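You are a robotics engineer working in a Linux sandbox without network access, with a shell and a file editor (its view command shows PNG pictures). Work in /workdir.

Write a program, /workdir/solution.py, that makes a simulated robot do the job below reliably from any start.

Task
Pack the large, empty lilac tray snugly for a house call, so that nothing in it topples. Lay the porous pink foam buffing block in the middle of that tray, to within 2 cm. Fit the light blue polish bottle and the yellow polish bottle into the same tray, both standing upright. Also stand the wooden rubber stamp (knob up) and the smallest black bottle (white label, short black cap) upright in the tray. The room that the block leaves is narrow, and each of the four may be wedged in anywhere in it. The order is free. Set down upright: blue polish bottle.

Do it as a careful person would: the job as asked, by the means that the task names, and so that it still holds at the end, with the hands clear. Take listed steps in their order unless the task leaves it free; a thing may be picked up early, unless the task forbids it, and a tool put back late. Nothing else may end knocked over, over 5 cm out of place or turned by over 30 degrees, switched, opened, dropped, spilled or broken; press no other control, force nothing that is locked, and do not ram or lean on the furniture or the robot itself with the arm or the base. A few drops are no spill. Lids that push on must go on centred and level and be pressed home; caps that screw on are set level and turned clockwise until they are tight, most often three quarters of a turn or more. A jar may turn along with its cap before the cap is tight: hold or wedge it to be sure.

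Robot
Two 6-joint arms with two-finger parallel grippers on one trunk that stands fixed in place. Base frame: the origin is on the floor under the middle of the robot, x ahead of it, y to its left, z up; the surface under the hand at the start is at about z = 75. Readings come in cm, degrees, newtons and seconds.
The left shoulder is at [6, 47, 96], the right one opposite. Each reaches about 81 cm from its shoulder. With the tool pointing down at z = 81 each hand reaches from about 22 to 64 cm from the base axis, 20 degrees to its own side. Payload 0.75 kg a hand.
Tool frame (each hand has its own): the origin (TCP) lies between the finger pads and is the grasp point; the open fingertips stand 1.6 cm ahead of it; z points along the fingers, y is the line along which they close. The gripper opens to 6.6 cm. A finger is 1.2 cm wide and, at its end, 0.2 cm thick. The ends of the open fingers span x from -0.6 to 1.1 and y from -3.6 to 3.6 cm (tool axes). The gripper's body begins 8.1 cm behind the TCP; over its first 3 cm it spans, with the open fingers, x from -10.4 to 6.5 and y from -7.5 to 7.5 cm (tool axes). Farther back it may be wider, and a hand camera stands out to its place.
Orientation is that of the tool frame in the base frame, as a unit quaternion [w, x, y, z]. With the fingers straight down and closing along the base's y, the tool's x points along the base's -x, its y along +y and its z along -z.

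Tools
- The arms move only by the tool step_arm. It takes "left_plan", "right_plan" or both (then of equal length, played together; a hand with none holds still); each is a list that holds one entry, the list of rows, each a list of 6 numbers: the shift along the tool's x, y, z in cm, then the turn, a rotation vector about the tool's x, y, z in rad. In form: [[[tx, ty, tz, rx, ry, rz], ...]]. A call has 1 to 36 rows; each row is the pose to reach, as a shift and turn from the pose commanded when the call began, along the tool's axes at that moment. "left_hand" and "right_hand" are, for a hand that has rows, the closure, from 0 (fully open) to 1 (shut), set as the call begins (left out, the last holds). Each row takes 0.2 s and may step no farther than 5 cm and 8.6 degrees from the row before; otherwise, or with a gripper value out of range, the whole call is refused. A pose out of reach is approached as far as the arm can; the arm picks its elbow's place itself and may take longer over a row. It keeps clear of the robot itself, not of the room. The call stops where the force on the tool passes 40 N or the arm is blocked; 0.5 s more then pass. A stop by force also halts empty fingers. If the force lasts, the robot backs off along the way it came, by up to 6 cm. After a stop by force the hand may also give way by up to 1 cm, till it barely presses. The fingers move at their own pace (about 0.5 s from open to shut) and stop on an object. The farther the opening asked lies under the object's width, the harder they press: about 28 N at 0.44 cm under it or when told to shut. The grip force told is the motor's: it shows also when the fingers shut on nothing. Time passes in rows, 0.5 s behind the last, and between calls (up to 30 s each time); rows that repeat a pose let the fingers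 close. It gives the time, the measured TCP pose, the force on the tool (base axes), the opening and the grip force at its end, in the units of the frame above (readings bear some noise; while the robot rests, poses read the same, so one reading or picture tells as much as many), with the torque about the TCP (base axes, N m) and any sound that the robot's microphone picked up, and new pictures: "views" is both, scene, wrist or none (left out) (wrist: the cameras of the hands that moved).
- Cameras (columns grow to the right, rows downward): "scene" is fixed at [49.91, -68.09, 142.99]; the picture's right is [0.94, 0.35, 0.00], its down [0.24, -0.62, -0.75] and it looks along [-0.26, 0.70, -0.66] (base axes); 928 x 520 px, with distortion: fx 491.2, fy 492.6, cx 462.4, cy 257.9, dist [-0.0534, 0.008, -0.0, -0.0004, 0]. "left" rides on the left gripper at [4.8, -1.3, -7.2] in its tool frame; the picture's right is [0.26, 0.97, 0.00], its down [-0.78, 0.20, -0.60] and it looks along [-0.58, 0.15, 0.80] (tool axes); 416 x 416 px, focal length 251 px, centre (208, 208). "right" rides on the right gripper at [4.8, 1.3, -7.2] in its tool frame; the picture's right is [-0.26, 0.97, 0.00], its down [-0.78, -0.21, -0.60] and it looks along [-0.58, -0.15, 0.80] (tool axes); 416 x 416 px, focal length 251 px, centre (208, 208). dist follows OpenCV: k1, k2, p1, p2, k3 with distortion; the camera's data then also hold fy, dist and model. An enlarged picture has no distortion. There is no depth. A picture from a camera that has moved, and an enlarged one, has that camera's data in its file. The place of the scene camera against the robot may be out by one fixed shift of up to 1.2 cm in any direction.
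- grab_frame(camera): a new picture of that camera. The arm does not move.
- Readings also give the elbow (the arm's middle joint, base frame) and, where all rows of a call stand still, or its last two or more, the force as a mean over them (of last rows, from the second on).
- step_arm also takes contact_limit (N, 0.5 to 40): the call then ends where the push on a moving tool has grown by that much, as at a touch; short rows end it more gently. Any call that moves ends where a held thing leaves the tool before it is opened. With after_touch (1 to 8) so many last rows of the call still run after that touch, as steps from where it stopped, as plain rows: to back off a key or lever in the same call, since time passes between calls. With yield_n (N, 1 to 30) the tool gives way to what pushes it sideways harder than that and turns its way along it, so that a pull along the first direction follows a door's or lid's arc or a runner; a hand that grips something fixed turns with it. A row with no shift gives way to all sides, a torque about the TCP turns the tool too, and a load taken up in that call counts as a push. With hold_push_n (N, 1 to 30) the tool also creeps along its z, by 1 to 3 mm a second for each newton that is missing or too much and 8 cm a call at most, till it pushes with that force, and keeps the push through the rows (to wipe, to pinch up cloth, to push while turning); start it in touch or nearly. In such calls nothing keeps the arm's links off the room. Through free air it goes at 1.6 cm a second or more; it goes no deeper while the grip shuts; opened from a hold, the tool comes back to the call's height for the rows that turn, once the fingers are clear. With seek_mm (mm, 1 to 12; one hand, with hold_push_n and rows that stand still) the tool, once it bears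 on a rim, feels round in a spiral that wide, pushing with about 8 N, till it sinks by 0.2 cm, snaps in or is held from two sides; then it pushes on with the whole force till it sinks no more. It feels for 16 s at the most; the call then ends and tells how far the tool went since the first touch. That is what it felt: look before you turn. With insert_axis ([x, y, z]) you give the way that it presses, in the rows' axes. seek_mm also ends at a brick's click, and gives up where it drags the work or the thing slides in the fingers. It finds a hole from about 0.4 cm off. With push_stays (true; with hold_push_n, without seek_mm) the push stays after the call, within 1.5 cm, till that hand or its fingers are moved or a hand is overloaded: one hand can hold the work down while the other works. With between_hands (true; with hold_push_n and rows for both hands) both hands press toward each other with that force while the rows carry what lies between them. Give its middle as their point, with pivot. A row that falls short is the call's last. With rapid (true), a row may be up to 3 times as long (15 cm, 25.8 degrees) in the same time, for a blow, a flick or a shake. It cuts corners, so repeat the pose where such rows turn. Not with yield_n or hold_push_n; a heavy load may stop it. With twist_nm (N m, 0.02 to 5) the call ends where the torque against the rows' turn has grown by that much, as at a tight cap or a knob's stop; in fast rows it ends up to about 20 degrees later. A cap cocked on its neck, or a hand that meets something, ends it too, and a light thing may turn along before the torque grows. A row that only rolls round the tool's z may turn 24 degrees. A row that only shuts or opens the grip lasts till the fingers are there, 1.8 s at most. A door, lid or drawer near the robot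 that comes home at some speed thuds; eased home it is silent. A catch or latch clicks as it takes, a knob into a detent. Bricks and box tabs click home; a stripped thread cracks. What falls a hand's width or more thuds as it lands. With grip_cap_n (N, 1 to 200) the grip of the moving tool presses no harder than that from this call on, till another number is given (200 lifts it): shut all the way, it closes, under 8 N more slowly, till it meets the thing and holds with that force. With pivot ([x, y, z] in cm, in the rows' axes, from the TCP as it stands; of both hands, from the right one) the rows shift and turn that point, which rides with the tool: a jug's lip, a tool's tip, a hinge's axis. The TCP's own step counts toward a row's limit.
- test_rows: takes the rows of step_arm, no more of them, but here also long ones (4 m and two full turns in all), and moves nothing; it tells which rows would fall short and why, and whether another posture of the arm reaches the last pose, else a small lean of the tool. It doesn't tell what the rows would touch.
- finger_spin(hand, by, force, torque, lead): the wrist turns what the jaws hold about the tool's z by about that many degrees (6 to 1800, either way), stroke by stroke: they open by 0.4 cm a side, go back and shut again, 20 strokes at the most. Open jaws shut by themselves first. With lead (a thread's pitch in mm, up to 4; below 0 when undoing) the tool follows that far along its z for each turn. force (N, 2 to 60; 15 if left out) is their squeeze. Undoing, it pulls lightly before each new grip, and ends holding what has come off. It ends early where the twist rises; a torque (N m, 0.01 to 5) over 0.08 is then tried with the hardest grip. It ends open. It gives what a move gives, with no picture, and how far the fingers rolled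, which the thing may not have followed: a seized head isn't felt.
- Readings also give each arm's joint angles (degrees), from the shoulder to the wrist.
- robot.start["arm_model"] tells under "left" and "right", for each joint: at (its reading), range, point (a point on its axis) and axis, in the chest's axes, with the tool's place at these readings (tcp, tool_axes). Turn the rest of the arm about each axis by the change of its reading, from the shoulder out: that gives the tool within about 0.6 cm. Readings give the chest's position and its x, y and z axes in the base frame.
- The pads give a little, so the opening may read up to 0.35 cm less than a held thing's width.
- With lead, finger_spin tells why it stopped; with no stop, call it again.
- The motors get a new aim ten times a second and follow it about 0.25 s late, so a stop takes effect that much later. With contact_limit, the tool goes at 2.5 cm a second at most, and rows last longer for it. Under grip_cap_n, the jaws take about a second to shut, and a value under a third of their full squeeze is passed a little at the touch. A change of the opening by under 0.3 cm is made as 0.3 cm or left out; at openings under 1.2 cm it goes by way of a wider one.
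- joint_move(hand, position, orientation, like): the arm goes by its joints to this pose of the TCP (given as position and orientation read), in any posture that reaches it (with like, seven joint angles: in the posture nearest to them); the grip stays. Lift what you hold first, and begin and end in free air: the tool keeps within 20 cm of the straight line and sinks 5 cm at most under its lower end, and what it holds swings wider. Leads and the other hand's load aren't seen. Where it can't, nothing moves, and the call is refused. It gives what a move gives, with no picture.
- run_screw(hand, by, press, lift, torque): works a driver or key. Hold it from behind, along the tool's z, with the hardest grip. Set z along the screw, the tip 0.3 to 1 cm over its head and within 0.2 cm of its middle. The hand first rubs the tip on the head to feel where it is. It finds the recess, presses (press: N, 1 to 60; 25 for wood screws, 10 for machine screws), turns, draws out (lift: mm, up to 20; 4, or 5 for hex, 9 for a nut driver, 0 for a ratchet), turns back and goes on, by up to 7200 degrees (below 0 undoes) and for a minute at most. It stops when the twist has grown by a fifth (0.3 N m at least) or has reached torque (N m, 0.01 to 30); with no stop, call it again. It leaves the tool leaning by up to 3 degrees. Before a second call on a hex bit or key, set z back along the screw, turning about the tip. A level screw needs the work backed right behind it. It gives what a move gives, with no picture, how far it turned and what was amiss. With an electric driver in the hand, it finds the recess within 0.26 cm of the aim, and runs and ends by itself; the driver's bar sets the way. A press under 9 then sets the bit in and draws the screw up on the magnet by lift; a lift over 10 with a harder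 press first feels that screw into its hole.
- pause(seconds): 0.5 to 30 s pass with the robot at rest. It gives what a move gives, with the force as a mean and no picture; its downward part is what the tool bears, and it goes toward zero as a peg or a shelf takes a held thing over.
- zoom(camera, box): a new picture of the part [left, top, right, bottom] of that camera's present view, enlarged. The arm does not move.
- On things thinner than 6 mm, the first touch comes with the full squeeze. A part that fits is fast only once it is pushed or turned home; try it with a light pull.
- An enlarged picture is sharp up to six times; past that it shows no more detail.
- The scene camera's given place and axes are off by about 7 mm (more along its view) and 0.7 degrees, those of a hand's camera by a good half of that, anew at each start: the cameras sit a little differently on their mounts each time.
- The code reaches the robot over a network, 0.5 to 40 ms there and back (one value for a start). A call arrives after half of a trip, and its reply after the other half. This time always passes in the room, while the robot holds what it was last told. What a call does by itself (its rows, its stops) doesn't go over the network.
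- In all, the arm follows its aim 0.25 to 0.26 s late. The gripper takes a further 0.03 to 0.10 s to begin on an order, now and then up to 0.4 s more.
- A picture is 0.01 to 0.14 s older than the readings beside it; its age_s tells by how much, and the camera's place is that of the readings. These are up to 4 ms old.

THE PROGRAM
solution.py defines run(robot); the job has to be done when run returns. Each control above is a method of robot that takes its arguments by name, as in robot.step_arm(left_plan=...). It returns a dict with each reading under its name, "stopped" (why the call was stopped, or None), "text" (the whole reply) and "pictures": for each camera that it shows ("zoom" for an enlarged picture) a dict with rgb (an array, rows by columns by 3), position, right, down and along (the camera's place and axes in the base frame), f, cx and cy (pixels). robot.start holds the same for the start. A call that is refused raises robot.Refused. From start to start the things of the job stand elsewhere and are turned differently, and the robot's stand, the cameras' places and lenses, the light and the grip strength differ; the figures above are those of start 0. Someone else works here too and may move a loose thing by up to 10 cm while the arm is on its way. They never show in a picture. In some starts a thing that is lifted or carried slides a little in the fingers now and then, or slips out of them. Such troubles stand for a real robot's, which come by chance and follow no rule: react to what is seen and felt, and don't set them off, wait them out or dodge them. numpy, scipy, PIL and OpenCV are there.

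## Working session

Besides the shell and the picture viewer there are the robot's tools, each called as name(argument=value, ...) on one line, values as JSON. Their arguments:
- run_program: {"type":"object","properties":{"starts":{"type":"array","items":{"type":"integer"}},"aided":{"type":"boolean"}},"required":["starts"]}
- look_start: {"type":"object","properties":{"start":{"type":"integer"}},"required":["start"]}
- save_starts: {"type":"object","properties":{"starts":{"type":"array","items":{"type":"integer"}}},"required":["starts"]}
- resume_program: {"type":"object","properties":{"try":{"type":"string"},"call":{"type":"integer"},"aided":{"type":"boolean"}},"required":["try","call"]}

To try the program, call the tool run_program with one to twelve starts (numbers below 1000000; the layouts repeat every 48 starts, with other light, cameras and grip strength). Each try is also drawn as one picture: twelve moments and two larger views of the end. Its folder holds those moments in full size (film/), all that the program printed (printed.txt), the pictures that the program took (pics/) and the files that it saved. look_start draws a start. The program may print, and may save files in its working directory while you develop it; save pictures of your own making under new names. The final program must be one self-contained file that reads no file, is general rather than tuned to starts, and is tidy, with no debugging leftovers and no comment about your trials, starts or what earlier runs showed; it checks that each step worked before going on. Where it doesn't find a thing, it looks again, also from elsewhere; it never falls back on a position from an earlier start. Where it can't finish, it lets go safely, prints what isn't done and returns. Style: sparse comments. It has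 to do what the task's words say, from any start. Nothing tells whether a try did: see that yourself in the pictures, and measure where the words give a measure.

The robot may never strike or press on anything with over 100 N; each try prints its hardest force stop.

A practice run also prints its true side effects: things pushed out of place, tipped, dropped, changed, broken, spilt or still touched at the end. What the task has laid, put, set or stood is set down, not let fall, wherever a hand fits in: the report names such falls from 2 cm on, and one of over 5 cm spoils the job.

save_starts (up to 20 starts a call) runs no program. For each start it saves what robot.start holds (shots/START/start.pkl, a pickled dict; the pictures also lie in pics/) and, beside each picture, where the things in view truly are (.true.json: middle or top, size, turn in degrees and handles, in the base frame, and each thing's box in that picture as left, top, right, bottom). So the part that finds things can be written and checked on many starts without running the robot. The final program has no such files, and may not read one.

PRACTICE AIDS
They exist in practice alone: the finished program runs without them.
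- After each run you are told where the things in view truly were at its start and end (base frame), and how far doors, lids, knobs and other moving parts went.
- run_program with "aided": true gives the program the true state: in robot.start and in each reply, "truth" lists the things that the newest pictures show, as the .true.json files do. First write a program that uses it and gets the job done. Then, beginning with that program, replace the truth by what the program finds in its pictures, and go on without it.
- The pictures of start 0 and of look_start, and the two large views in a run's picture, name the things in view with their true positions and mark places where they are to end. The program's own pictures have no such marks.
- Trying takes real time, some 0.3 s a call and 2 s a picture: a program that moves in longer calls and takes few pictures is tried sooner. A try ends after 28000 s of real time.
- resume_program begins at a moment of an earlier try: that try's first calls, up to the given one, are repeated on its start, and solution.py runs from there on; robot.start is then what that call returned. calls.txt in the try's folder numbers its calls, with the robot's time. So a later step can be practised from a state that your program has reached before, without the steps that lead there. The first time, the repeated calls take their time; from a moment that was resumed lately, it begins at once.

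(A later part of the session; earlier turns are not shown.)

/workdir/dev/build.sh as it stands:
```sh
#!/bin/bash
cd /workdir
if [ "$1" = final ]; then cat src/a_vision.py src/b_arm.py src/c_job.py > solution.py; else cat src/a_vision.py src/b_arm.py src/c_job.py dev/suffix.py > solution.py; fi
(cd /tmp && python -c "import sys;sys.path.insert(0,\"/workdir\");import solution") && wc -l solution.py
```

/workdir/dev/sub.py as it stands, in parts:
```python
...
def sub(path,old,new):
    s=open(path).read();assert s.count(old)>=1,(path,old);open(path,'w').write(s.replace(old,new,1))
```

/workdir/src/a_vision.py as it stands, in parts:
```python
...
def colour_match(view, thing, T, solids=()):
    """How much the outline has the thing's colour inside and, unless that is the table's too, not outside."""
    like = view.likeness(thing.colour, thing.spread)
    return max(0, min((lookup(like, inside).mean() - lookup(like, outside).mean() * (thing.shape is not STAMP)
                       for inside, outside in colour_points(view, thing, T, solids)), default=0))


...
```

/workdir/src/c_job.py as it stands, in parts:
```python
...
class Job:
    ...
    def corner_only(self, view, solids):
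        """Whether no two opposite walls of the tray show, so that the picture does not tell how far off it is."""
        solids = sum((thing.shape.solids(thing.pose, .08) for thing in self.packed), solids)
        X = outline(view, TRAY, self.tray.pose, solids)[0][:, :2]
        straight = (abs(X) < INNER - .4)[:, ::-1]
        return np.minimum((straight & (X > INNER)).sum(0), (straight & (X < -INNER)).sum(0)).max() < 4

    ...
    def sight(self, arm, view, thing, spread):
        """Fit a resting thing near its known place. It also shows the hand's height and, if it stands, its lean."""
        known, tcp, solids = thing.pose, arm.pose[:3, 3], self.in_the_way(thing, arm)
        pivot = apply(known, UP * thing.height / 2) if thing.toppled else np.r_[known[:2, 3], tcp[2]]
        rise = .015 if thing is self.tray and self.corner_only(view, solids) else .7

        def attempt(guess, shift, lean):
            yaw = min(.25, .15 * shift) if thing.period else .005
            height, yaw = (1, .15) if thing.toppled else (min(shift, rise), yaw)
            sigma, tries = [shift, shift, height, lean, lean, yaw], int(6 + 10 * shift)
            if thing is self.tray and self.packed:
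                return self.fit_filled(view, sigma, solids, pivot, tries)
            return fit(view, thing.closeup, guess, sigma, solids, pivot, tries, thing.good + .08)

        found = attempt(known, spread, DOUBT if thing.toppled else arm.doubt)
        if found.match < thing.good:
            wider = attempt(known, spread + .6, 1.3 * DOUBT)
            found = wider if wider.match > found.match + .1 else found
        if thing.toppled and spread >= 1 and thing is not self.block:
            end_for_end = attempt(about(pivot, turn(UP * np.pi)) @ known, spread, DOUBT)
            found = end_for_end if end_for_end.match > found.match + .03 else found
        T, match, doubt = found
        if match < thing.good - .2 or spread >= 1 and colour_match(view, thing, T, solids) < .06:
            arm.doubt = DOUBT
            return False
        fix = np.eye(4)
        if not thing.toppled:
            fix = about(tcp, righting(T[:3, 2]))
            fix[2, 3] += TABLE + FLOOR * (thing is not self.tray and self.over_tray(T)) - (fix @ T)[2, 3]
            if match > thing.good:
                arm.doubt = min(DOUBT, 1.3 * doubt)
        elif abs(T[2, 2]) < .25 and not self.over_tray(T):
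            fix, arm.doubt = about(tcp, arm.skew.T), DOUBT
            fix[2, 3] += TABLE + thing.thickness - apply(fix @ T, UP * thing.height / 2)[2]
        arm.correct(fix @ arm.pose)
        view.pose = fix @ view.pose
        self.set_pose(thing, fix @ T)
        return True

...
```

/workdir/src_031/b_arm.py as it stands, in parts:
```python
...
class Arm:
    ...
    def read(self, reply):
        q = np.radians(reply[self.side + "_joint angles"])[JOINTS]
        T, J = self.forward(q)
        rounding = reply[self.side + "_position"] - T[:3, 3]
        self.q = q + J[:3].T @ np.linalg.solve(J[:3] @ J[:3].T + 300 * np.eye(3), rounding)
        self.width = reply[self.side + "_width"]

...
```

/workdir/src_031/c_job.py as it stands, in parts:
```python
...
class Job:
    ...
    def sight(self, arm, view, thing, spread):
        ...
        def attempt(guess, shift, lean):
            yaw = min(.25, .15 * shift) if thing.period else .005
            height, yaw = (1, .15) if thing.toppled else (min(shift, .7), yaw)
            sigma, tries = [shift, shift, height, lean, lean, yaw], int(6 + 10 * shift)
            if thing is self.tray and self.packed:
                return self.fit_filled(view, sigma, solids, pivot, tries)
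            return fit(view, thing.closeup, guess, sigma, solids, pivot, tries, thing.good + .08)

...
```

```bash
cd /workdir; python - <<'E'
exec(open('dev/sub.py').read())
sub(C,'''so that the picture does not tell how far off it is."""''','''so that the picture tells little of its distance and lean."""''')
sub(C,'''        rise = .015 if thing is self.tray and self.corner_only(view, solids) else .7
''','''        trust = .1 if thing is self.tray and self.corner_only(view, solids) else 1
''')
sub(C,'''            height, yaw = (1, .15) if thing.toppled else (min(shift, rise), yaw)
            sigma, tries = [shift, shift, height, lean, lean, yaw], int(6 + 10 * shift)
''','''            height, yaw = (1, .15) if thing.toppled else (min(shift, .7), yaw)
            sigma, tries = [shift, shift, trust * height, trust * lean, trust * lean, yaw], int(6 + 10 * shift)
''')
sub(C,'''        if match < thing.good - .2 or spread >= 1 and colour_match(view, thing, T, solids) < .06:
''','''        least = thing.good - (.2 if spread > .3 else .28)
        if match < least or spread >= 1 and colour_match(view, thing, T, solids) < .06:
''')
sub(C,"            if match > thing.good:\n                arm.doubt","            if match > thing.good and trust == 1:\n                arm.doubt")
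E
dev/build.sh; awk 'length>120{print FILENAME": "FNR}' src/*.py; sed -n '/def corner_only/,/def search/p' src/c_job.py
```

```text
1607 solution.py
    def corner_only(self, view, solids):
        """Whether no two opposite walls of the tray show, so that the picture tells little of its distance and lean."""
        solids = sum((thing.shape.solids(thing.pose, .08) for thing in self.packed), solids)
        X = outline(view, TRAY, self.tray.pose, solids)[0][:, :2]
        straight = (abs(X) < INNER - .4)[:, ::-1]
        return np.minimum((straight & (X > INNER)).sum(0), (straight & (X < -INNER)).sum(0)).max() < 4

    def fit_filled(self, view, sigma, solids, pivot, tries):
        """Fit the tray as one with what is packed, which hides its rim but shows its lean; then by the rim alone."""
        places = {thing: on_floor(place) for thing, place in self.packed.items()}
        parts = [apply(P, part) for thing, P in places.items() for part in thing.from_above.parts]
        whole = Shape(TRAY.parts + parts, light=.5, rim=TRAY.rim)
        T, _, doubt = fit(view, whole, self.tray.pose, sigma, solids, pivot, tries, .78)
        solids = sum((thing.shape.solids(T @ P, .08) for thing, P in places.items()), solids)
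        rim = refine(view, TRAY, T, T, [.15, .15, .07, .003, .003, .02], pivot, solids, (8, 6, 4, 3, 2, 2))
        return rim._replace(doubt=doubt)

    def sight(self, arm, view, thing, spread):
        """Fit a resting thing near its known place. It also shows the hand's height and, if it stands, its lean."""
        known, tcp, solids = thing.pose, arm.pose[:3, 3], self.in_the_way(thing, arm)
        pivot = apply(known, UP * thing.height / 2) if thing.toppled else np.r_[known[:2, 3], tcp[2]]
        trust = .1 if thing is self.tray and self.corner_only(view, solids) else 1

        def attempt(guess, shift, lean):
            yaw = min(.25, .15 * shift) if thing.period else .005
            height, yaw = (1, .15) if thing.toppled else (min(shift, .7), yaw)
            sigma, tries = [shift, shift, trust * height, trust * lean, trust * lean, yaw], int(6 + 10 * shift)
            if thing is self.tray and self.packed:
                return self.fit_filled(view, sigma, solids, pivot, tries)
            return fit(view, thing.closeup, guess, sigma, solids, pivot, tries, thing.good + .08)

        found = attempt(known, spread, DOUBT if thing.toppled else arm.doubt)
        if found.match < thing.good:
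            wider = attempt(known, spread + .6, 1.3 * DOUBT)
            found = wider if wider.match > found.match + .1 else found
        if thing.toppled and spread >= 1 and thing is not self.block:
            end_for_end = attempt(about(pivot, turn(UP * np.pi)) @ known, spread, DOUBT)
            found = end_for_end if end_for_end.match > found.match + .03 else found
        T, match, doubt = found
        least = thing.good - (.2 if spread > .3 else .28)
        if match < least or spread >= 1 and colour_match(view, thing, T, solids) < .06:
            arm.doubt = DOUBT
            return False
        fix = np.eye(4)
        if not thing.toppled:
            fix = about(tcp, righting(T[:3, 2]))
            fix[2, 3] += TABLE + FLOOR * (thing is not self.tray and self.over_tray(T)) - (fix @ T)[2, 3]
            if match > thing.good and trust == 1:
                arm.doubt = min(DOUBT, 1.3 * doubt)
        elif abs(T[2, 2]) < .25 and not self.over_tray(T):
            fix, arm.doubt = about(tcp, arm.skew.T), DOUBT
            fix[2, 3] += TABLE + thing.thickness - apply(fix @ T, UP * thing.height / 2)[2]
        arm.correct(fix @ arm.pose)
        view.pose = fix @ view.pose
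        self.set_pose(thing, fix @ T)
        return True

    def search(self, view, thing, around=None, arm=None):
```

run_program(starts=[38,518,182,37,80424,89,79,120600], aided=true)

```text
start 38: the program ran to its end; ended at 310 s after 185 calls; force stops 0; side effects: none; picture: runs/037_start38/film.png
truly, at the start (base frame, cm): buffing block middle [36.7, -12.9, 76.2], turned 0.0 degrees; swab tray top [26.7, -1.4, 75.4], turned -137.0 degrees; primer bottle middle [32.0, 27.0, 77.4], turned -90.0 degrees; rubber stamp middle [29.8, -32.4, 78.3], turned 83.0 degrees; sky polish bottle middle [40.0, 18.0, 77.4], turned -90.0 degrees; lemon polish bottle middle [40.0, -18.0, 77.4], turned -90.0 degrees; sky brush cap middle [40.0, 18.0, 78.9], turned -90.0 degrees; lemon brush cap middle [40.0, -18.0, 78.9], turned -90.0 degrees; primer brush cap middle [32.0, 27.0, 78.7], turned -90.0 degrees; swab tray middle [26.7, -1.4, 75.9], turned -137.0 degrees; practice nail middle [50.5, -21.5, 78.6], turned 0.0 degrees; practice nail middle [51.1, -26.7, 78.6], turned 0.0 degrees; gold nail stand middle [50.5, -21.5, 76.8], turned 0.0 degrees; practice nail middle [50.5, -31.9, 78.6], turned 0.0 degrees; quilted arm rest middle [60.8, 3.4, 77.2]; silver nail stand middle [51.1, -26.7, 76.8], turned 0.0 degrees
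truly, at the end (base frame, cm): buffing block middle [27.6, -2.1, 76.6], turned 31.0 degrees; swab tray top [26.7, -1.4, 75.4], turned -137.0 degrees; primer bottle middle [25.9, -6.3, 77.8], turned 176.0 degrees; rubber stamp middle [22.3, -1.9, 78.7], turned 44.0 degrees; sky polish bottle middle [25.1, -0.1, 77.8], turned -124.0 degrees; lemon polish bottle middle [27.9, 2.2, 77.8], turned -124.0 degrees; practice nail middle [51.1, -37.1, 78.6], turned 0.0 degrees; practice nail middle [50.5, -31.9, 78.6], turned 0.0 degrees; black nail stand middle [51.1, -37.1, 76.8], turned 0.0 degrees; practice nail middle [51.1, -26.7, 78.6], turned 0.0 degrees; pink nail stand middle [50.5, -31.9, 76.8], turned 0.0 degrees; gel curing lamp middle [57.5, 43.0, 80.0], turned -90.0 degrees; emery board middle [48.8, -54.5, 75.2], turned -88.0 degrees; practice nail middle [50.5, -21.5, 78.6], turned 0.0 degrees; silver nail stand middle [51.1, -26.7, 76.8], turned 0.0 degrees; gold nail stand middle [50.5, -21.5, 76.8], turned 0.0 degrees
truly, parts that move: ninety second button slides from 0 (shut) to 2 (open) mm: -0 at the start, -0 to -0 on the way, -0 at the end; sixty second button slides from 0 (shut) to 2 (open) mm: -0 at the start, -0 to -0 on the way, -0 at the end; thirty second button slides from 0 (shut) to 2 (open) mm: -0 at the start, -0 to -0 on the way, -0 at the end
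All five things are in the tray.
[185] END real 443s

start 518: the program ran to its end; ended at 305 s after 196 calls; force stops 0; side effects: none; picture: runs/037_start518/film.png
truly, at the start (base frame, cm): buffing block middle [36.7, -12.9, 76.2], turned 0.0 degrees; swab tray top [26.7, -1.4, 75.4], turned -137.0 degrees; primer bottle middle [32.0, 27.0, 77.4], turned -90.0 degrees; rubber stamp middle [29.8, -32.4, 78.3], turned 83.0 degrees; sky polish bottle middle [40.0, 18.0, 77.4], turned -90.0 degrees; lemon polish bottle middle [40.0, -18.0, 77.4], turned -90.0 degrees; lemon brush cap middle [40.0, -18.0, 78.9], turned -90.0 degrees; swab tray middle [26.7, -1.4, 75.9], turned -137.0 degrees; practice nail middle [50.5, -21.5, 78.6], turned 0.0 degrees; sky brush cap middle [40.0, 18.0, 78.9], turned -90.0 degrees; practice nail middle [51.1, -26.7, 78.6], turned 0.0 degrees; gold nail stand middle [50.5, -21.5, 76.8], turned 0.0 degrees; primer brush cap middle [32.0, 27.0, 78.7], turned -90.0 degrees; silver nail stand middle [51.1, -26.7, 76.8], turned 0.0 degrees; practice nail middle [50.5, -31.9, 78.6], turned 0.0 degrees; pink nail stand middle [50.5, -31.9, 76.8], turned 0.0 degrees
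truly, at the end (base frame, cm): buffing block middle [27.4, -2.0, 76.6], turned 31.0 degrees; swab tray top [26.7, -1.4, 75.4], turned -137.0 degrees; primer bottle middle [26.2, -6.3, 77.8], turned -170.0 degrees; rubber stamp middle [22.3, -2.0, 78.7], turned 45.0 degrees; sky polish bottle middle [25.2, -0.1, 77.8], turned -109.0 degrees; lemon polish bottle middle [27.9, 2.2, 77.8], turned -111.0 degrees; practice nail middle [51.1, -37.1, 78.6], turned 0.0 degrees; practice nail middle [50.5, -31.9, 78.6], turned 0.0 degrees; black nail stand middle [51.1, -37.1, 76.8], turned 0.0 degrees; practice nail middle [51.1, -26.7, 78.6], turned 0.0 degrees; pink nail stand middle [50.5, -31.9, 76.8], turned 0.0 degrees; emery board middle [48.8, -54.5, 75.2], turned -88.0 degrees; practice nail middle [50.5, -21.5, 78.6], turned 0.0 degrees; silver nail stand middle [51.1, -26.7, 76.8], turned 0.0 degrees; gold nail stand middle [50.5, -21.5, 76.8], turned 0.0 degrees; primer brush cap middle [26.2, -6.3, 79.1], turned -170.0 degrees
truly, parts that move: ninety second button slides from 0 (shut) to 2 (open) mm: -0 at the start, -0 to -0 on the way, -0 at the end; sixty second button slides from 0 (shut) to 2 (open) mm: -0 at the start, -0 to -0 on the way, -0 at the end; thirty second button slides from 0 (shut) to 2 (open) mm: -0 at the start, -0 to -0 on the way, -0 at the end
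All five things are in the tray.
[196] END real 436s

start 182: the program ran to its end; ended at 278 s after 183 calls; force stops 0; side effects: none; picture: runs/037_start182/film.png
truly, at the start (base frame, cm): buffing block middle [36.7, -12.9, 76.2], turned 0.0 degrees; swab tray top [26.7, -1.4, 75.4], turned -137.0 degrees; primer bottle middle [32.0, 27.0, 77.4], turned -90.0 degrees; rubber stamp middle [29.8, -32.4, 78.3], turned 83.0 degrees; sky polish bottle middle [40.0, 18.0, 77.4], turned -90.0 degrees; lemon polish bottle middle [40.0, -18.0, 77.4], turned -90.0 degrees; sky brush cap middle [40.0, 18.0, 78.9], turned -90.0 degrees; lemon brush cap middle [40.0, -18.0, 78.9], turned -90.0 degrees; primer brush cap middle [32.0, 27.0, 78.7], turned -90.0 degrees; swab tray middle [26.7, -1.4, 75.9], turned -137.0 degrees; practice nail middle [50.5, -21.5, 78.6], turned 0.0 degrees; practice nail middle [51.1, -26.7, 78.6], turned 0.0 degrees; practice nail middle [50.5, -31.9, 78.6], turned 0.0 degrees; gold nail stand middle [50.5, -21.5, 76.8], turned 0.0 degrees; silver nail stand middle [51.1, -26.7, 76.8], turned 0.0 degrees; pink nail stand middle [50.5, -31.9, 76.8], turned 0.0 degrees
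truly, at the end (base frame, cm): buffing block middle [27.5, -2.1, 76.6], turned 31.0 degrees; swab tray top [26.7, -1.4, 75.4], turned -137.0 degrees; primer bottle middle [26.1, -6.2, 77.8], turned -169.0 degrees; rubber stamp middle [22.4, -1.9, 78.7], turned 44.0 degrees; sky polish bottle middle [25.1, 0.0, 77.8], turned -123.0 degrees; lemon polish bottle middle [28.0, 2.2, 77.8], turned -108.0 degrees; practice nail middle [51.1, -37.1, 78.6], turned 0.0 degrees; practice nail middle [50.5, -31.9, 78.6], turned 0.0 degrees; black nail stand middle [51.1, -37.1, 76.8], turned 0.0 degrees; practice nail middle [51.1, -26.7, 78.6], turned 0.0 degrees; pink nail stand middle [50.5, -31.9, 76.8], turned 0.0 degrees; gel curing lamp middle [57.5, 43.0, 80.0], turned -90.0 degrees; emery board middle [48.8, -54.5, 75.2], turned -88.0 degrees; practice nail middle [50.5, -21.5, 78.6], turned 0.0 degrees; silver nail stand middle [51.1, -26.7, 76.8], turned 0.0 degrees; gold nail stand middle [50.5, -21.5, 76.8], turned 0.0 degrees
truly, parts that move: ninety second button slides from 0 (shut) to 2 (open) mm: -0 at the start, -0 to -0 on the way, -0 at the end; sixty second button slides from 0 (shut) to 2 (open) mm: -0 at the start, -0 to -0 on the way, -0 at the end; thirty second button slides from 0 (shut) to 2 (open) mm: -0 at the start, -0 to -0 on the way, -0 at the end
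All five things are in the tray.
[183] END real 399s

start 37: the program ran to its end; ended at 333 s after 208 calls; force stops 0; side effects: none; picture: runs/037_start37/film.png
truly, at the start (base frame, cm): buffing block middle [28.1, 1.7, 76.2], turned 0.0 degrees; swab tray top [29.5, 12.0, 75.4], turned -122.0 degrees; primer bottle middle [27.0, 32.0, 77.4], turned -90.0 degrees; rubber stamp middle [38.2, -24.3, 78.3], turned -100.0 degrees; sky polish bottle middle [35.0, 23.0, 77.4], turned -90.0 degrees; lemon polish bottle middle [35.0, -13.0, 77.4], turned -90.0 degrees; sky brush cap middle [35.0, 23.0, 78.9], turned -90.0 degrees; lemon brush cap middle [35.0, -13.0, 78.9], turned -90.0 degrees; ninety second button middle [47.0, 44.0, 85.0], slid to -0.0 (shut 0.0, open 0.2); primer brush cap middle [27.0, 32.0, 78.7], turned -90.0 degrees; sixty second button middle [47.0, 48.0, 85.0], slid to -0.0 (shut 0.0, open 0.2); swab tray middle [29.5, 12.0, 75.9], turned -122.0 degrees; thirty second button middle [47.0, 52.0, 85.0], slid to -0.0 (shut 0.0, open 0.2); practice nail middle [45.5, -16.5, 78.6], turned 0.0 degrees; gel curing lamp middle [52.5, 48.0, 80.0], turned -90.0 degrees; gold nail stand middle [45.5, -16.5, 76.8], turned 0.0 degrees
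truly, at the end (base frame, cm): buffing block middle [30.4, 11.3, 76.6], turned -111.0 degrees; swab tray top [29.6, 11.9, 75.4], turned -122.0 degrees; primer bottle middle [34.1, 13.5, 77.8], turned -164.0 degrees; rubber stamp middle [29.2, 16.2, 78.7], turned -124.0 degrees; sky polish bottle middle [27.9, 13.2, 77.8], turned -104.0 degrees; lemon polish bottle middle [26.6, 10.2, 77.8], turned 2.0 degrees; ninety second button middle [47.0, 44.0, 85.0], slid to -0.0 (shut 0.0, open 0.2); sixty second button middle [47.0, 48.0, 85.0], slid to -0.0 (shut 0.0, open 0.2); thirty second button middle [47.0, 52.0, 85.0], slid to -0.0 (shut 0.0, open 0.2); practice nail middle [46.1, -32.1, 78.6], turned 0.0 degrees; practice nail middle [45.5, -26.9, 78.6], turned 0.0 degrees; black nail stand middle [46.1, -32.1, 76.8], turned 0.0 degrees; emery board middle [43.8, -49.5, 75.2], turned -88.0 degrees; gel curing lamp middle [52.5, 48.0, 80.0], turned -90.0 degrees; sky brush cap middle [27.9, 13.2, 79.3], turned -104.0 degrees; primer brush cap middle [34.1, 13.5, 79.1], turned -164.0 degrees
truly, parts that move: ninety second button slides from 0 (shut) to 2 (open) mm: -0 at the start, -0 to -0 on the way, -0 at the end; sixty second button slides from 0 (shut) to 2 (open) mm: -0 at the start, -0 to -0 on the way, -0 at the end; thirty second button slides from 0 (shut) to 2 (open) mm: -0 at the start, -0 to -0 on the way, -0 at the end; rhinestone box lid turns from 0 (shut) to 115 (open) degrees: -0 at the start, -0 to -0 on the way, -0 at the end
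All five things are in the tray.
[208] END real 453s

start 80424: the program ran to its end; ended at 322 s after 191 calls; force stops 0; side effects: none; picture: runs/037_start80424/film.png
truly, at the start (base frame, cm): buffing block middle [27.7, -19.9, 76.2], turned 0.0 degrees; swab tray top [27.8, -3.6, 75.4], turned -77.0 degrees; primer bottle middle [32.0, 27.0, 77.4], turned -90.0 degrees; rubber stamp middle [35.2, -16.7, 78.3], turned 38.0 degrees; sky polish bottle middle [40.0, 18.0, 77.4], turned -90.0 degrees; lemon polish bottle middle [40.0, -18.0, 77.4], turned -90.0 degrees; lemon brush cap middle [40.0, -18.0, 78.9], turned -90.0 degrees; practice nail middle [50.5, -21.5, 78.6], turned 0.0 degrees; sky brush cap middle [40.0, 18.0, 78.9], turned -90.0 degrees; practice nail middle [51.1, -26.7, 78.6], turned 0.0 degrees; gold nail stand middle [50.5, -21.5, 76.8], turned 0.0 degrees; primer brush cap middle [32.0, 27.0, 78.7], turned -90.0 degrees; silver nail stand middle [51.1, -26.7, 76.8], turned 0.0 degrees; swab tray middle [27.8, -3.6, 75.9], turned -77.0 degrees; practice nail middle [50.5, -31.9, 78.6], turned 0.0 degrees; pink nail stand middle [50.5, -31.9, 76.8], turned 0.0 degrees
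truly, at the end (base frame, cm): buffing block middle [28.9, -3.1, 76.6], turned 91.0 degrees; swab tray top [27.8, -3.6, 75.4], turned -77.0 degrees; primer bottle middle [31.6, -6.5, 77.8], turned -152.0 degrees; rubber stamp middle [26.1, -7.8, 78.7], turned 104.0 degrees; sky polish bottle middle [25.9, -4.5, 77.8], turned -178.0 degrees; lemon polish bottle middle [25.5, -0.9, 77.8], turned -60.0 degrees; practice nail middle [51.1, -37.1, 78.6], turned 0.0 degrees; practice nail middle [50.5, -31.9, 78.6], turned 0.0 degrees; black nail stand middle [51.1, -37.1, 76.8], turned 0.0 degrees; practice nail middle [51.1, -26.7, 78.6], turned 0.0 degrees; pink nail stand middle [50.5, -31.9, 76.8], turned 0.0 degrees; emery board middle [48.8, -54.5, 75.2], turned -88.0 degrees; practice nail middle [50.5, -21.5, 78.6], turned 0.0 degrees; silver nail stand middle [51.1, -26.7, 76.8], turned 0.0 degrees; gold nail stand middle [50.5, -21.5, 76.8], turned 0.0 degrees; primer brush cap middle [31.6, -6.5, 79.1], turned -152.0 degrees
truly, parts that move: ninety second button slides from 0 (shut) to 2 (open) mm: -0 at the start, -0 to -0 on the way, -0 at the end; sixty second button slides from 0 (shut) to 2 (open) mm: -0 at the start, -0 to -0 on the way, -0 at the end; thirty second button slides from 0 (shut) to 2 (open) mm: -0 at the start, -0 to -0 on the way, -0 at the end
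All five things are in the tray.
[191] END real 460s

start 89: the program ran to its end; ended at 339 s after 221 calls; force stops 0; side effects: none; picture: runs/037_start89/film.png
truly, at the start (base frame, cm): buffing block middle [39.5, -14.5, 76.2], turned 0.0 degrees; swab tray top [43.4, 3.1, 75.4], turned 49.0 degrees; primer bottle middle [37.0, 22.0, 77.4], turned -90.0 degrees; rubber stamp middle [46.5, -28.2, 78.3], turned 2.0 degrees; sky polish bottle middle [45.0, 13.0, 77.4], turned -90.0 degrees; lemon polish bottle middle [45.0, -23.0, 77.4], turned -90.0 degrees; sky brush cap middle [45.0, 13.0, 78.9], turned -90.0 degrees; primer brush cap middle [37.0, 22.0, 78.7], turned -90.0 degrees; lemon brush cap middle [45.0, -23.0, 78.9], turned -90.0 degrees; swab tray middle [43.4, 3.1, 75.9], turned 49.0 degrees; practice nail middle [55.5, -26.5, 78.6], turned 0.0 degrees; gold nail stand middle [55.5, -26.5, 76.8], turned 0.0 degrees; practice nail middle [56.1, -31.7, 78.6], turned 0.0 degrees; silver nail stand middle [56.1, -31.7, 76.8], turned 0.0 degrees; practice nail middle [55.5, -36.9, 78.6], turned 0.0 degrees; quilted arm rest middle [65.8, -1.6, 77.2]
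truly, at the end (base frame, cm): buffing block middle [44.4, 2.4, 76.6], turned 37.0 degrees; swab tray top [43.5, 3.2, 75.4], turned 49.0 degrees; primer bottle middle [43.1, -1.6, 77.8], turned -128.0 degrees; rubber stamp middle [39.2, 2.2, 78.7], turned 48.0 degrees; sky polish bottle middle [41.7, 4.2, 77.8], turned -105.0 degrees; lemon polish bottle middle [44.4, 6.6, 77.8], turned -129.0 degrees; practice nail middle [55.5, -36.9, 78.6], turned 0.0 degrees; practice nail middle [56.1, -42.1, 78.6], turned 0.0 degrees; practice nail middle [56.1, -31.7, 78.6], turned 0.0 degrees; pink nail stand middle [55.5, -36.9, 76.8], turned 0.0 degrees; practice nail middle [55.5, -26.5, 78.6], turned 0.0 degrees; black nail stand middle [56.1, -42.1, 76.8], turned 0.0 degrees; silver nail stand middle [56.1, -31.7, 76.8], turned 0.0 degrees; gold nail stand middle [55.5, -26.5, 76.8], turned 0.0 degrees; emery board middle [53.8, -59.5, 75.2], turned -88.0 degrees; lemon brush cap middle [44.4, 6.6, 79.3], turned -129.0 degrees
truly, parts that move: rhinestone box lid turns from 0 (shut) to 115 (open) degrees: -0 at the start, -0 to -0 on the way, -0 at the end; ninety second button slides from 0 (shut) to 2 (open) mm: -0 at the start, -0 to -0 on the way, -0 at the end; sixty second button slides from 0 (shut) to 2 (open) mm: -0 at the start, -0 to -0 on the way, -0 at the end; thirty second button slides from 0 (shut) to 2 (open) mm: -0 at the start, -0 to -0 on the way, -0 at the end
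All five things are in the tray.
[221] END real 455s

start 79: the program ran to its end; ended at 354 s after 217 calls; force stops 0; side effects: none; picture: runs/037_start79/film.png
truly, at the start (base frame, cm): buffing block middle [42.6, -17.6, 76.2], turned 0.0 degrees; swab tray top [39.8, 1.4, 75.4], turned -4.0 degrees; primer bottle middle [37.0, 22.0, 77.4], turned -90.0 degrees; rubber stamp middle [33.5, -34.4, 78.3], turned 120.0 degrees; sky polish bottle middle [45.0, 13.0, 77.4], turned -90.0 degrees; lemon polish bottle middle [45.0, -23.0, 77.4], turned -90.0 degrees; sky brush cap middle [45.0, 13.0, 78.9], turned -90.0 degrees; primer brush cap middle [37.0, 22.0, 78.7], turned -90.0 degrees; lemon brush cap middle [45.0, -23.0, 78.9], turned -90.0 degrees; swab tray middle [39.8, 1.4, 75.9], turned -4.0 degrees; practice nail middle [55.5, -26.5, 78.6], turned 0.0 degrees; gold nail stand middle [55.5, -26.5, 76.8], turned 0.0 degrees; practice nail middle [56.1, -31.7, 78.6], turned 0.0 degrees; silver nail stand middle [56.1, -31.7, 76.8], turned 0.0 degrees; practice nail middle [55.5, -36.9, 78.6], turned 0.0 degrees; thirty second button middle [57.0, 42.0, 85.0], slid to -0.0 (shut 0.0, open 0.2)
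truly, at the end (base frame, cm): buffing block middle [39.9, 0.5, 76.6], turned -16.0 degrees; primer bottle middle [36.0, -1.2, 77.8], turned -94.0 degrees; rubber stamp middle [36.6, 4.2, 78.7], turned 87.0 degrees; sky polish bottle middle [40.0, 3.7, 77.8], turned -95.0 degrees; lemon polish bottle middle [43.4, 2.6, 77.8], turned -78.0 degrees; practice nail middle [55.5, -36.9, 78.6], turned 0.0 degrees; practice nail middle [56.1, -42.1, 78.6], turned 0.0 degrees; practice nail middle [56.1, -31.7, 78.6], turned 0.0 degrees; pink nail stand middle [55.5, -36.9, 76.8], turned 0.0 degrees; practice nail middle [55.5, -26.5, 78.6], turned 0.0 degrees; black nail stand middle [56.1, -42.1, 76.8], turned 0.0 degrees; silver nail stand middle [56.1, -31.7, 76.8], turned 0.0 degrees; gold nail stand middle [55.5, -26.5, 76.8], turned 0.0 degrees; emery board middle [53.8, -59.5, 75.2], turned -88.0 degrees; sky brush cap middle [40.0, 3.7, 79.3], turned -95.0 degrees
truly, parts that move: thirty second button slides from 0 (shut) to 2 (open) mm: -0 at the start, -0 to -0 on the way, -0 at the end; sixty second button slides from 0 (shut) to 2 (open) mm: -0 at the start, -0 to -0 on the way, -0 at the end; ninety second button slides from 0 (shut) to 2 (open) mm: -0 at the start, -0 to -0 on the way, -0 at the end
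All five things are in the tray.
[217] END real 466s

start 120600: the program ran to its end; ended at 663 s after 357 calls; force stops 0; side effects: none; picture: runs/037_start120600/film.png
truly, at the start (base frame, cm): buffing block middle [27.7, -19.9, 76.2], turned 0.0 degrees; swab tray top [27.8, -3.6, 75.4], turned -77.0 degrees; primer bottle middle [32.0, 27.0, 77.4], turned -90.0 degrees; rubber stamp middle [35.2, -16.7, 78.3], turned 38.0 degrees; sky polish bottle middle [40.0, 18.0, 77.4], turned -90.0 degrees; lemon polish bottle middle [40.0, -18.0, 77.4], turned -90.0 degrees; lemon brush cap middle [40.0, -18.0, 78.9], turned -90.0 degrees; sky brush cap middle [40.0, 18.0, 78.9], turned -90.0 degrees; primer brush cap middle [32.0, 27.0, 78.7], turned -90.0 degrees; practice nail middle [50.5, -21.5, 78.6], turned 0.0 degrees; practice nail middle [51.1, -26.7, 78.6], turned 0.0 degrees; practice nail middle [50.5, -31.9, 78.6], turned 0.0 degrees; gold nail stand middle [50.5, -21.5, 76.8], turned 0.0 degrees; silver nail stand middle [51.1, -26.7, 76.8], turned 0.0 degrees; pink nail stand middle [50.5, -31.9, 76.8], turned 0.0 degrees; swab tray middle [27.8, -3.6, 75.9], turned -77.0 degrees
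truly, at the end (base frame, cm): buffing block middle [29.0, -3.2, 76.6], turned 92.0 degrees; swab tray top [27.9, -3.7, 75.4], turned -77.0 degrees; primer bottle middle [31.9, -6.8, 77.8], turned -73.0 degrees; rubber stamp middle [26.0, -8.0, 78.7], turned -76.0 degrees; sky polish bottle middle [25.8, -5.1, 77.8], turned -179.0 degrees; lemon polish bottle middle [25.8, -2.1, 77.8], turned -37.0 degrees; practice nail middle [51.1, -37.1, 78.6], turned 0.0 degrees; practice nail middle [50.5, -31.9, 78.6], turned 0.0 degrees; black nail stand middle [51.1, -37.1, 76.8], turned 0.0 degrees; practice nail middle [51.1, -26.7, 78.6], turned 0.0 degrees; pink nail stand middle [50.5, -31.9, 76.8], turned 0.0 degrees; emery board middle [48.8, -54.5, 75.2], turned -88.0 degrees; practice nail middle [50.5, -21.5, 78.6], turned 0.0 degrees; silver nail stand middle [51.1, -26.7, 76.8], turned 0.0 degrees; gold nail stand middle [50.5, -21.5, 76.8], turned 0.0 degrees; primer brush cap middle [31.9, -6.8, 79.1], turned -73.0 degrees
truly, parts that move: ninety second button slides from 0 (shut) to 2 (open) mm: -0 at the start, -0 to -0 on the way, -0 at the end; sixty second button slides from 0 (shut) to 2 (open) mm: -0 at the start, -0 to -0 on the way, -0 at the end
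Trying again: injected
Trying again: the left arm was stopped: stopped in row 7 (left hand): the held thing left the tool; the commanded pose is now the measured one
Trying again: the stamp has met something on its way down
All five things are in the tray.
[357] END real 853s
```

```bash
cd /workdir && cp -r src src_037; dev/build.sh final && wc -l solution.py && awk 'length>120' solution.py | wc -l; grep -nE "truth|pickle|open\(" solution.py; ls runs | sed 's/.*_start//' | sort -n | uniq | tr '\n' ' '
```

```text
1434 solution.py
1434 solution.py
0
0 1 2 3 4 5 6 7 8 9 10 11 12 13 14 15 16 17 18 19 20 21 22 23 24 25 26 27 28 29 30 31 32 33 34 35 36 37 38 39 40 41 42 43 44 45 46 47 60 65 73 76 79 86 89 102 106 121 134 182 340 518 565 1984 3485 6408 7777 7855 8698 11204 11916 12022 16542 18119 18192 19599 21892 22011 24107 24839 26217 27182 28134 29569 31415 32883 34850 36011 42632 44018 49706 52399 54398 60606 65238 65637 67998 70051 71344 74082 74762 76521 80140 80424 83537 83780 84439 84889 85987 86019 86765 88386 91645 93793 98405 100713 110027 110029 110040 110044 110933 113258 120020 120025 120029 120600 125119 125633 125859 130009 130010 130035 138870 140026 140028 140030 140043 141996 144022 146641 200028 210003 230023 300005 320033 330009 340006 400015 430008 430039 440021 777777 987654 
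```

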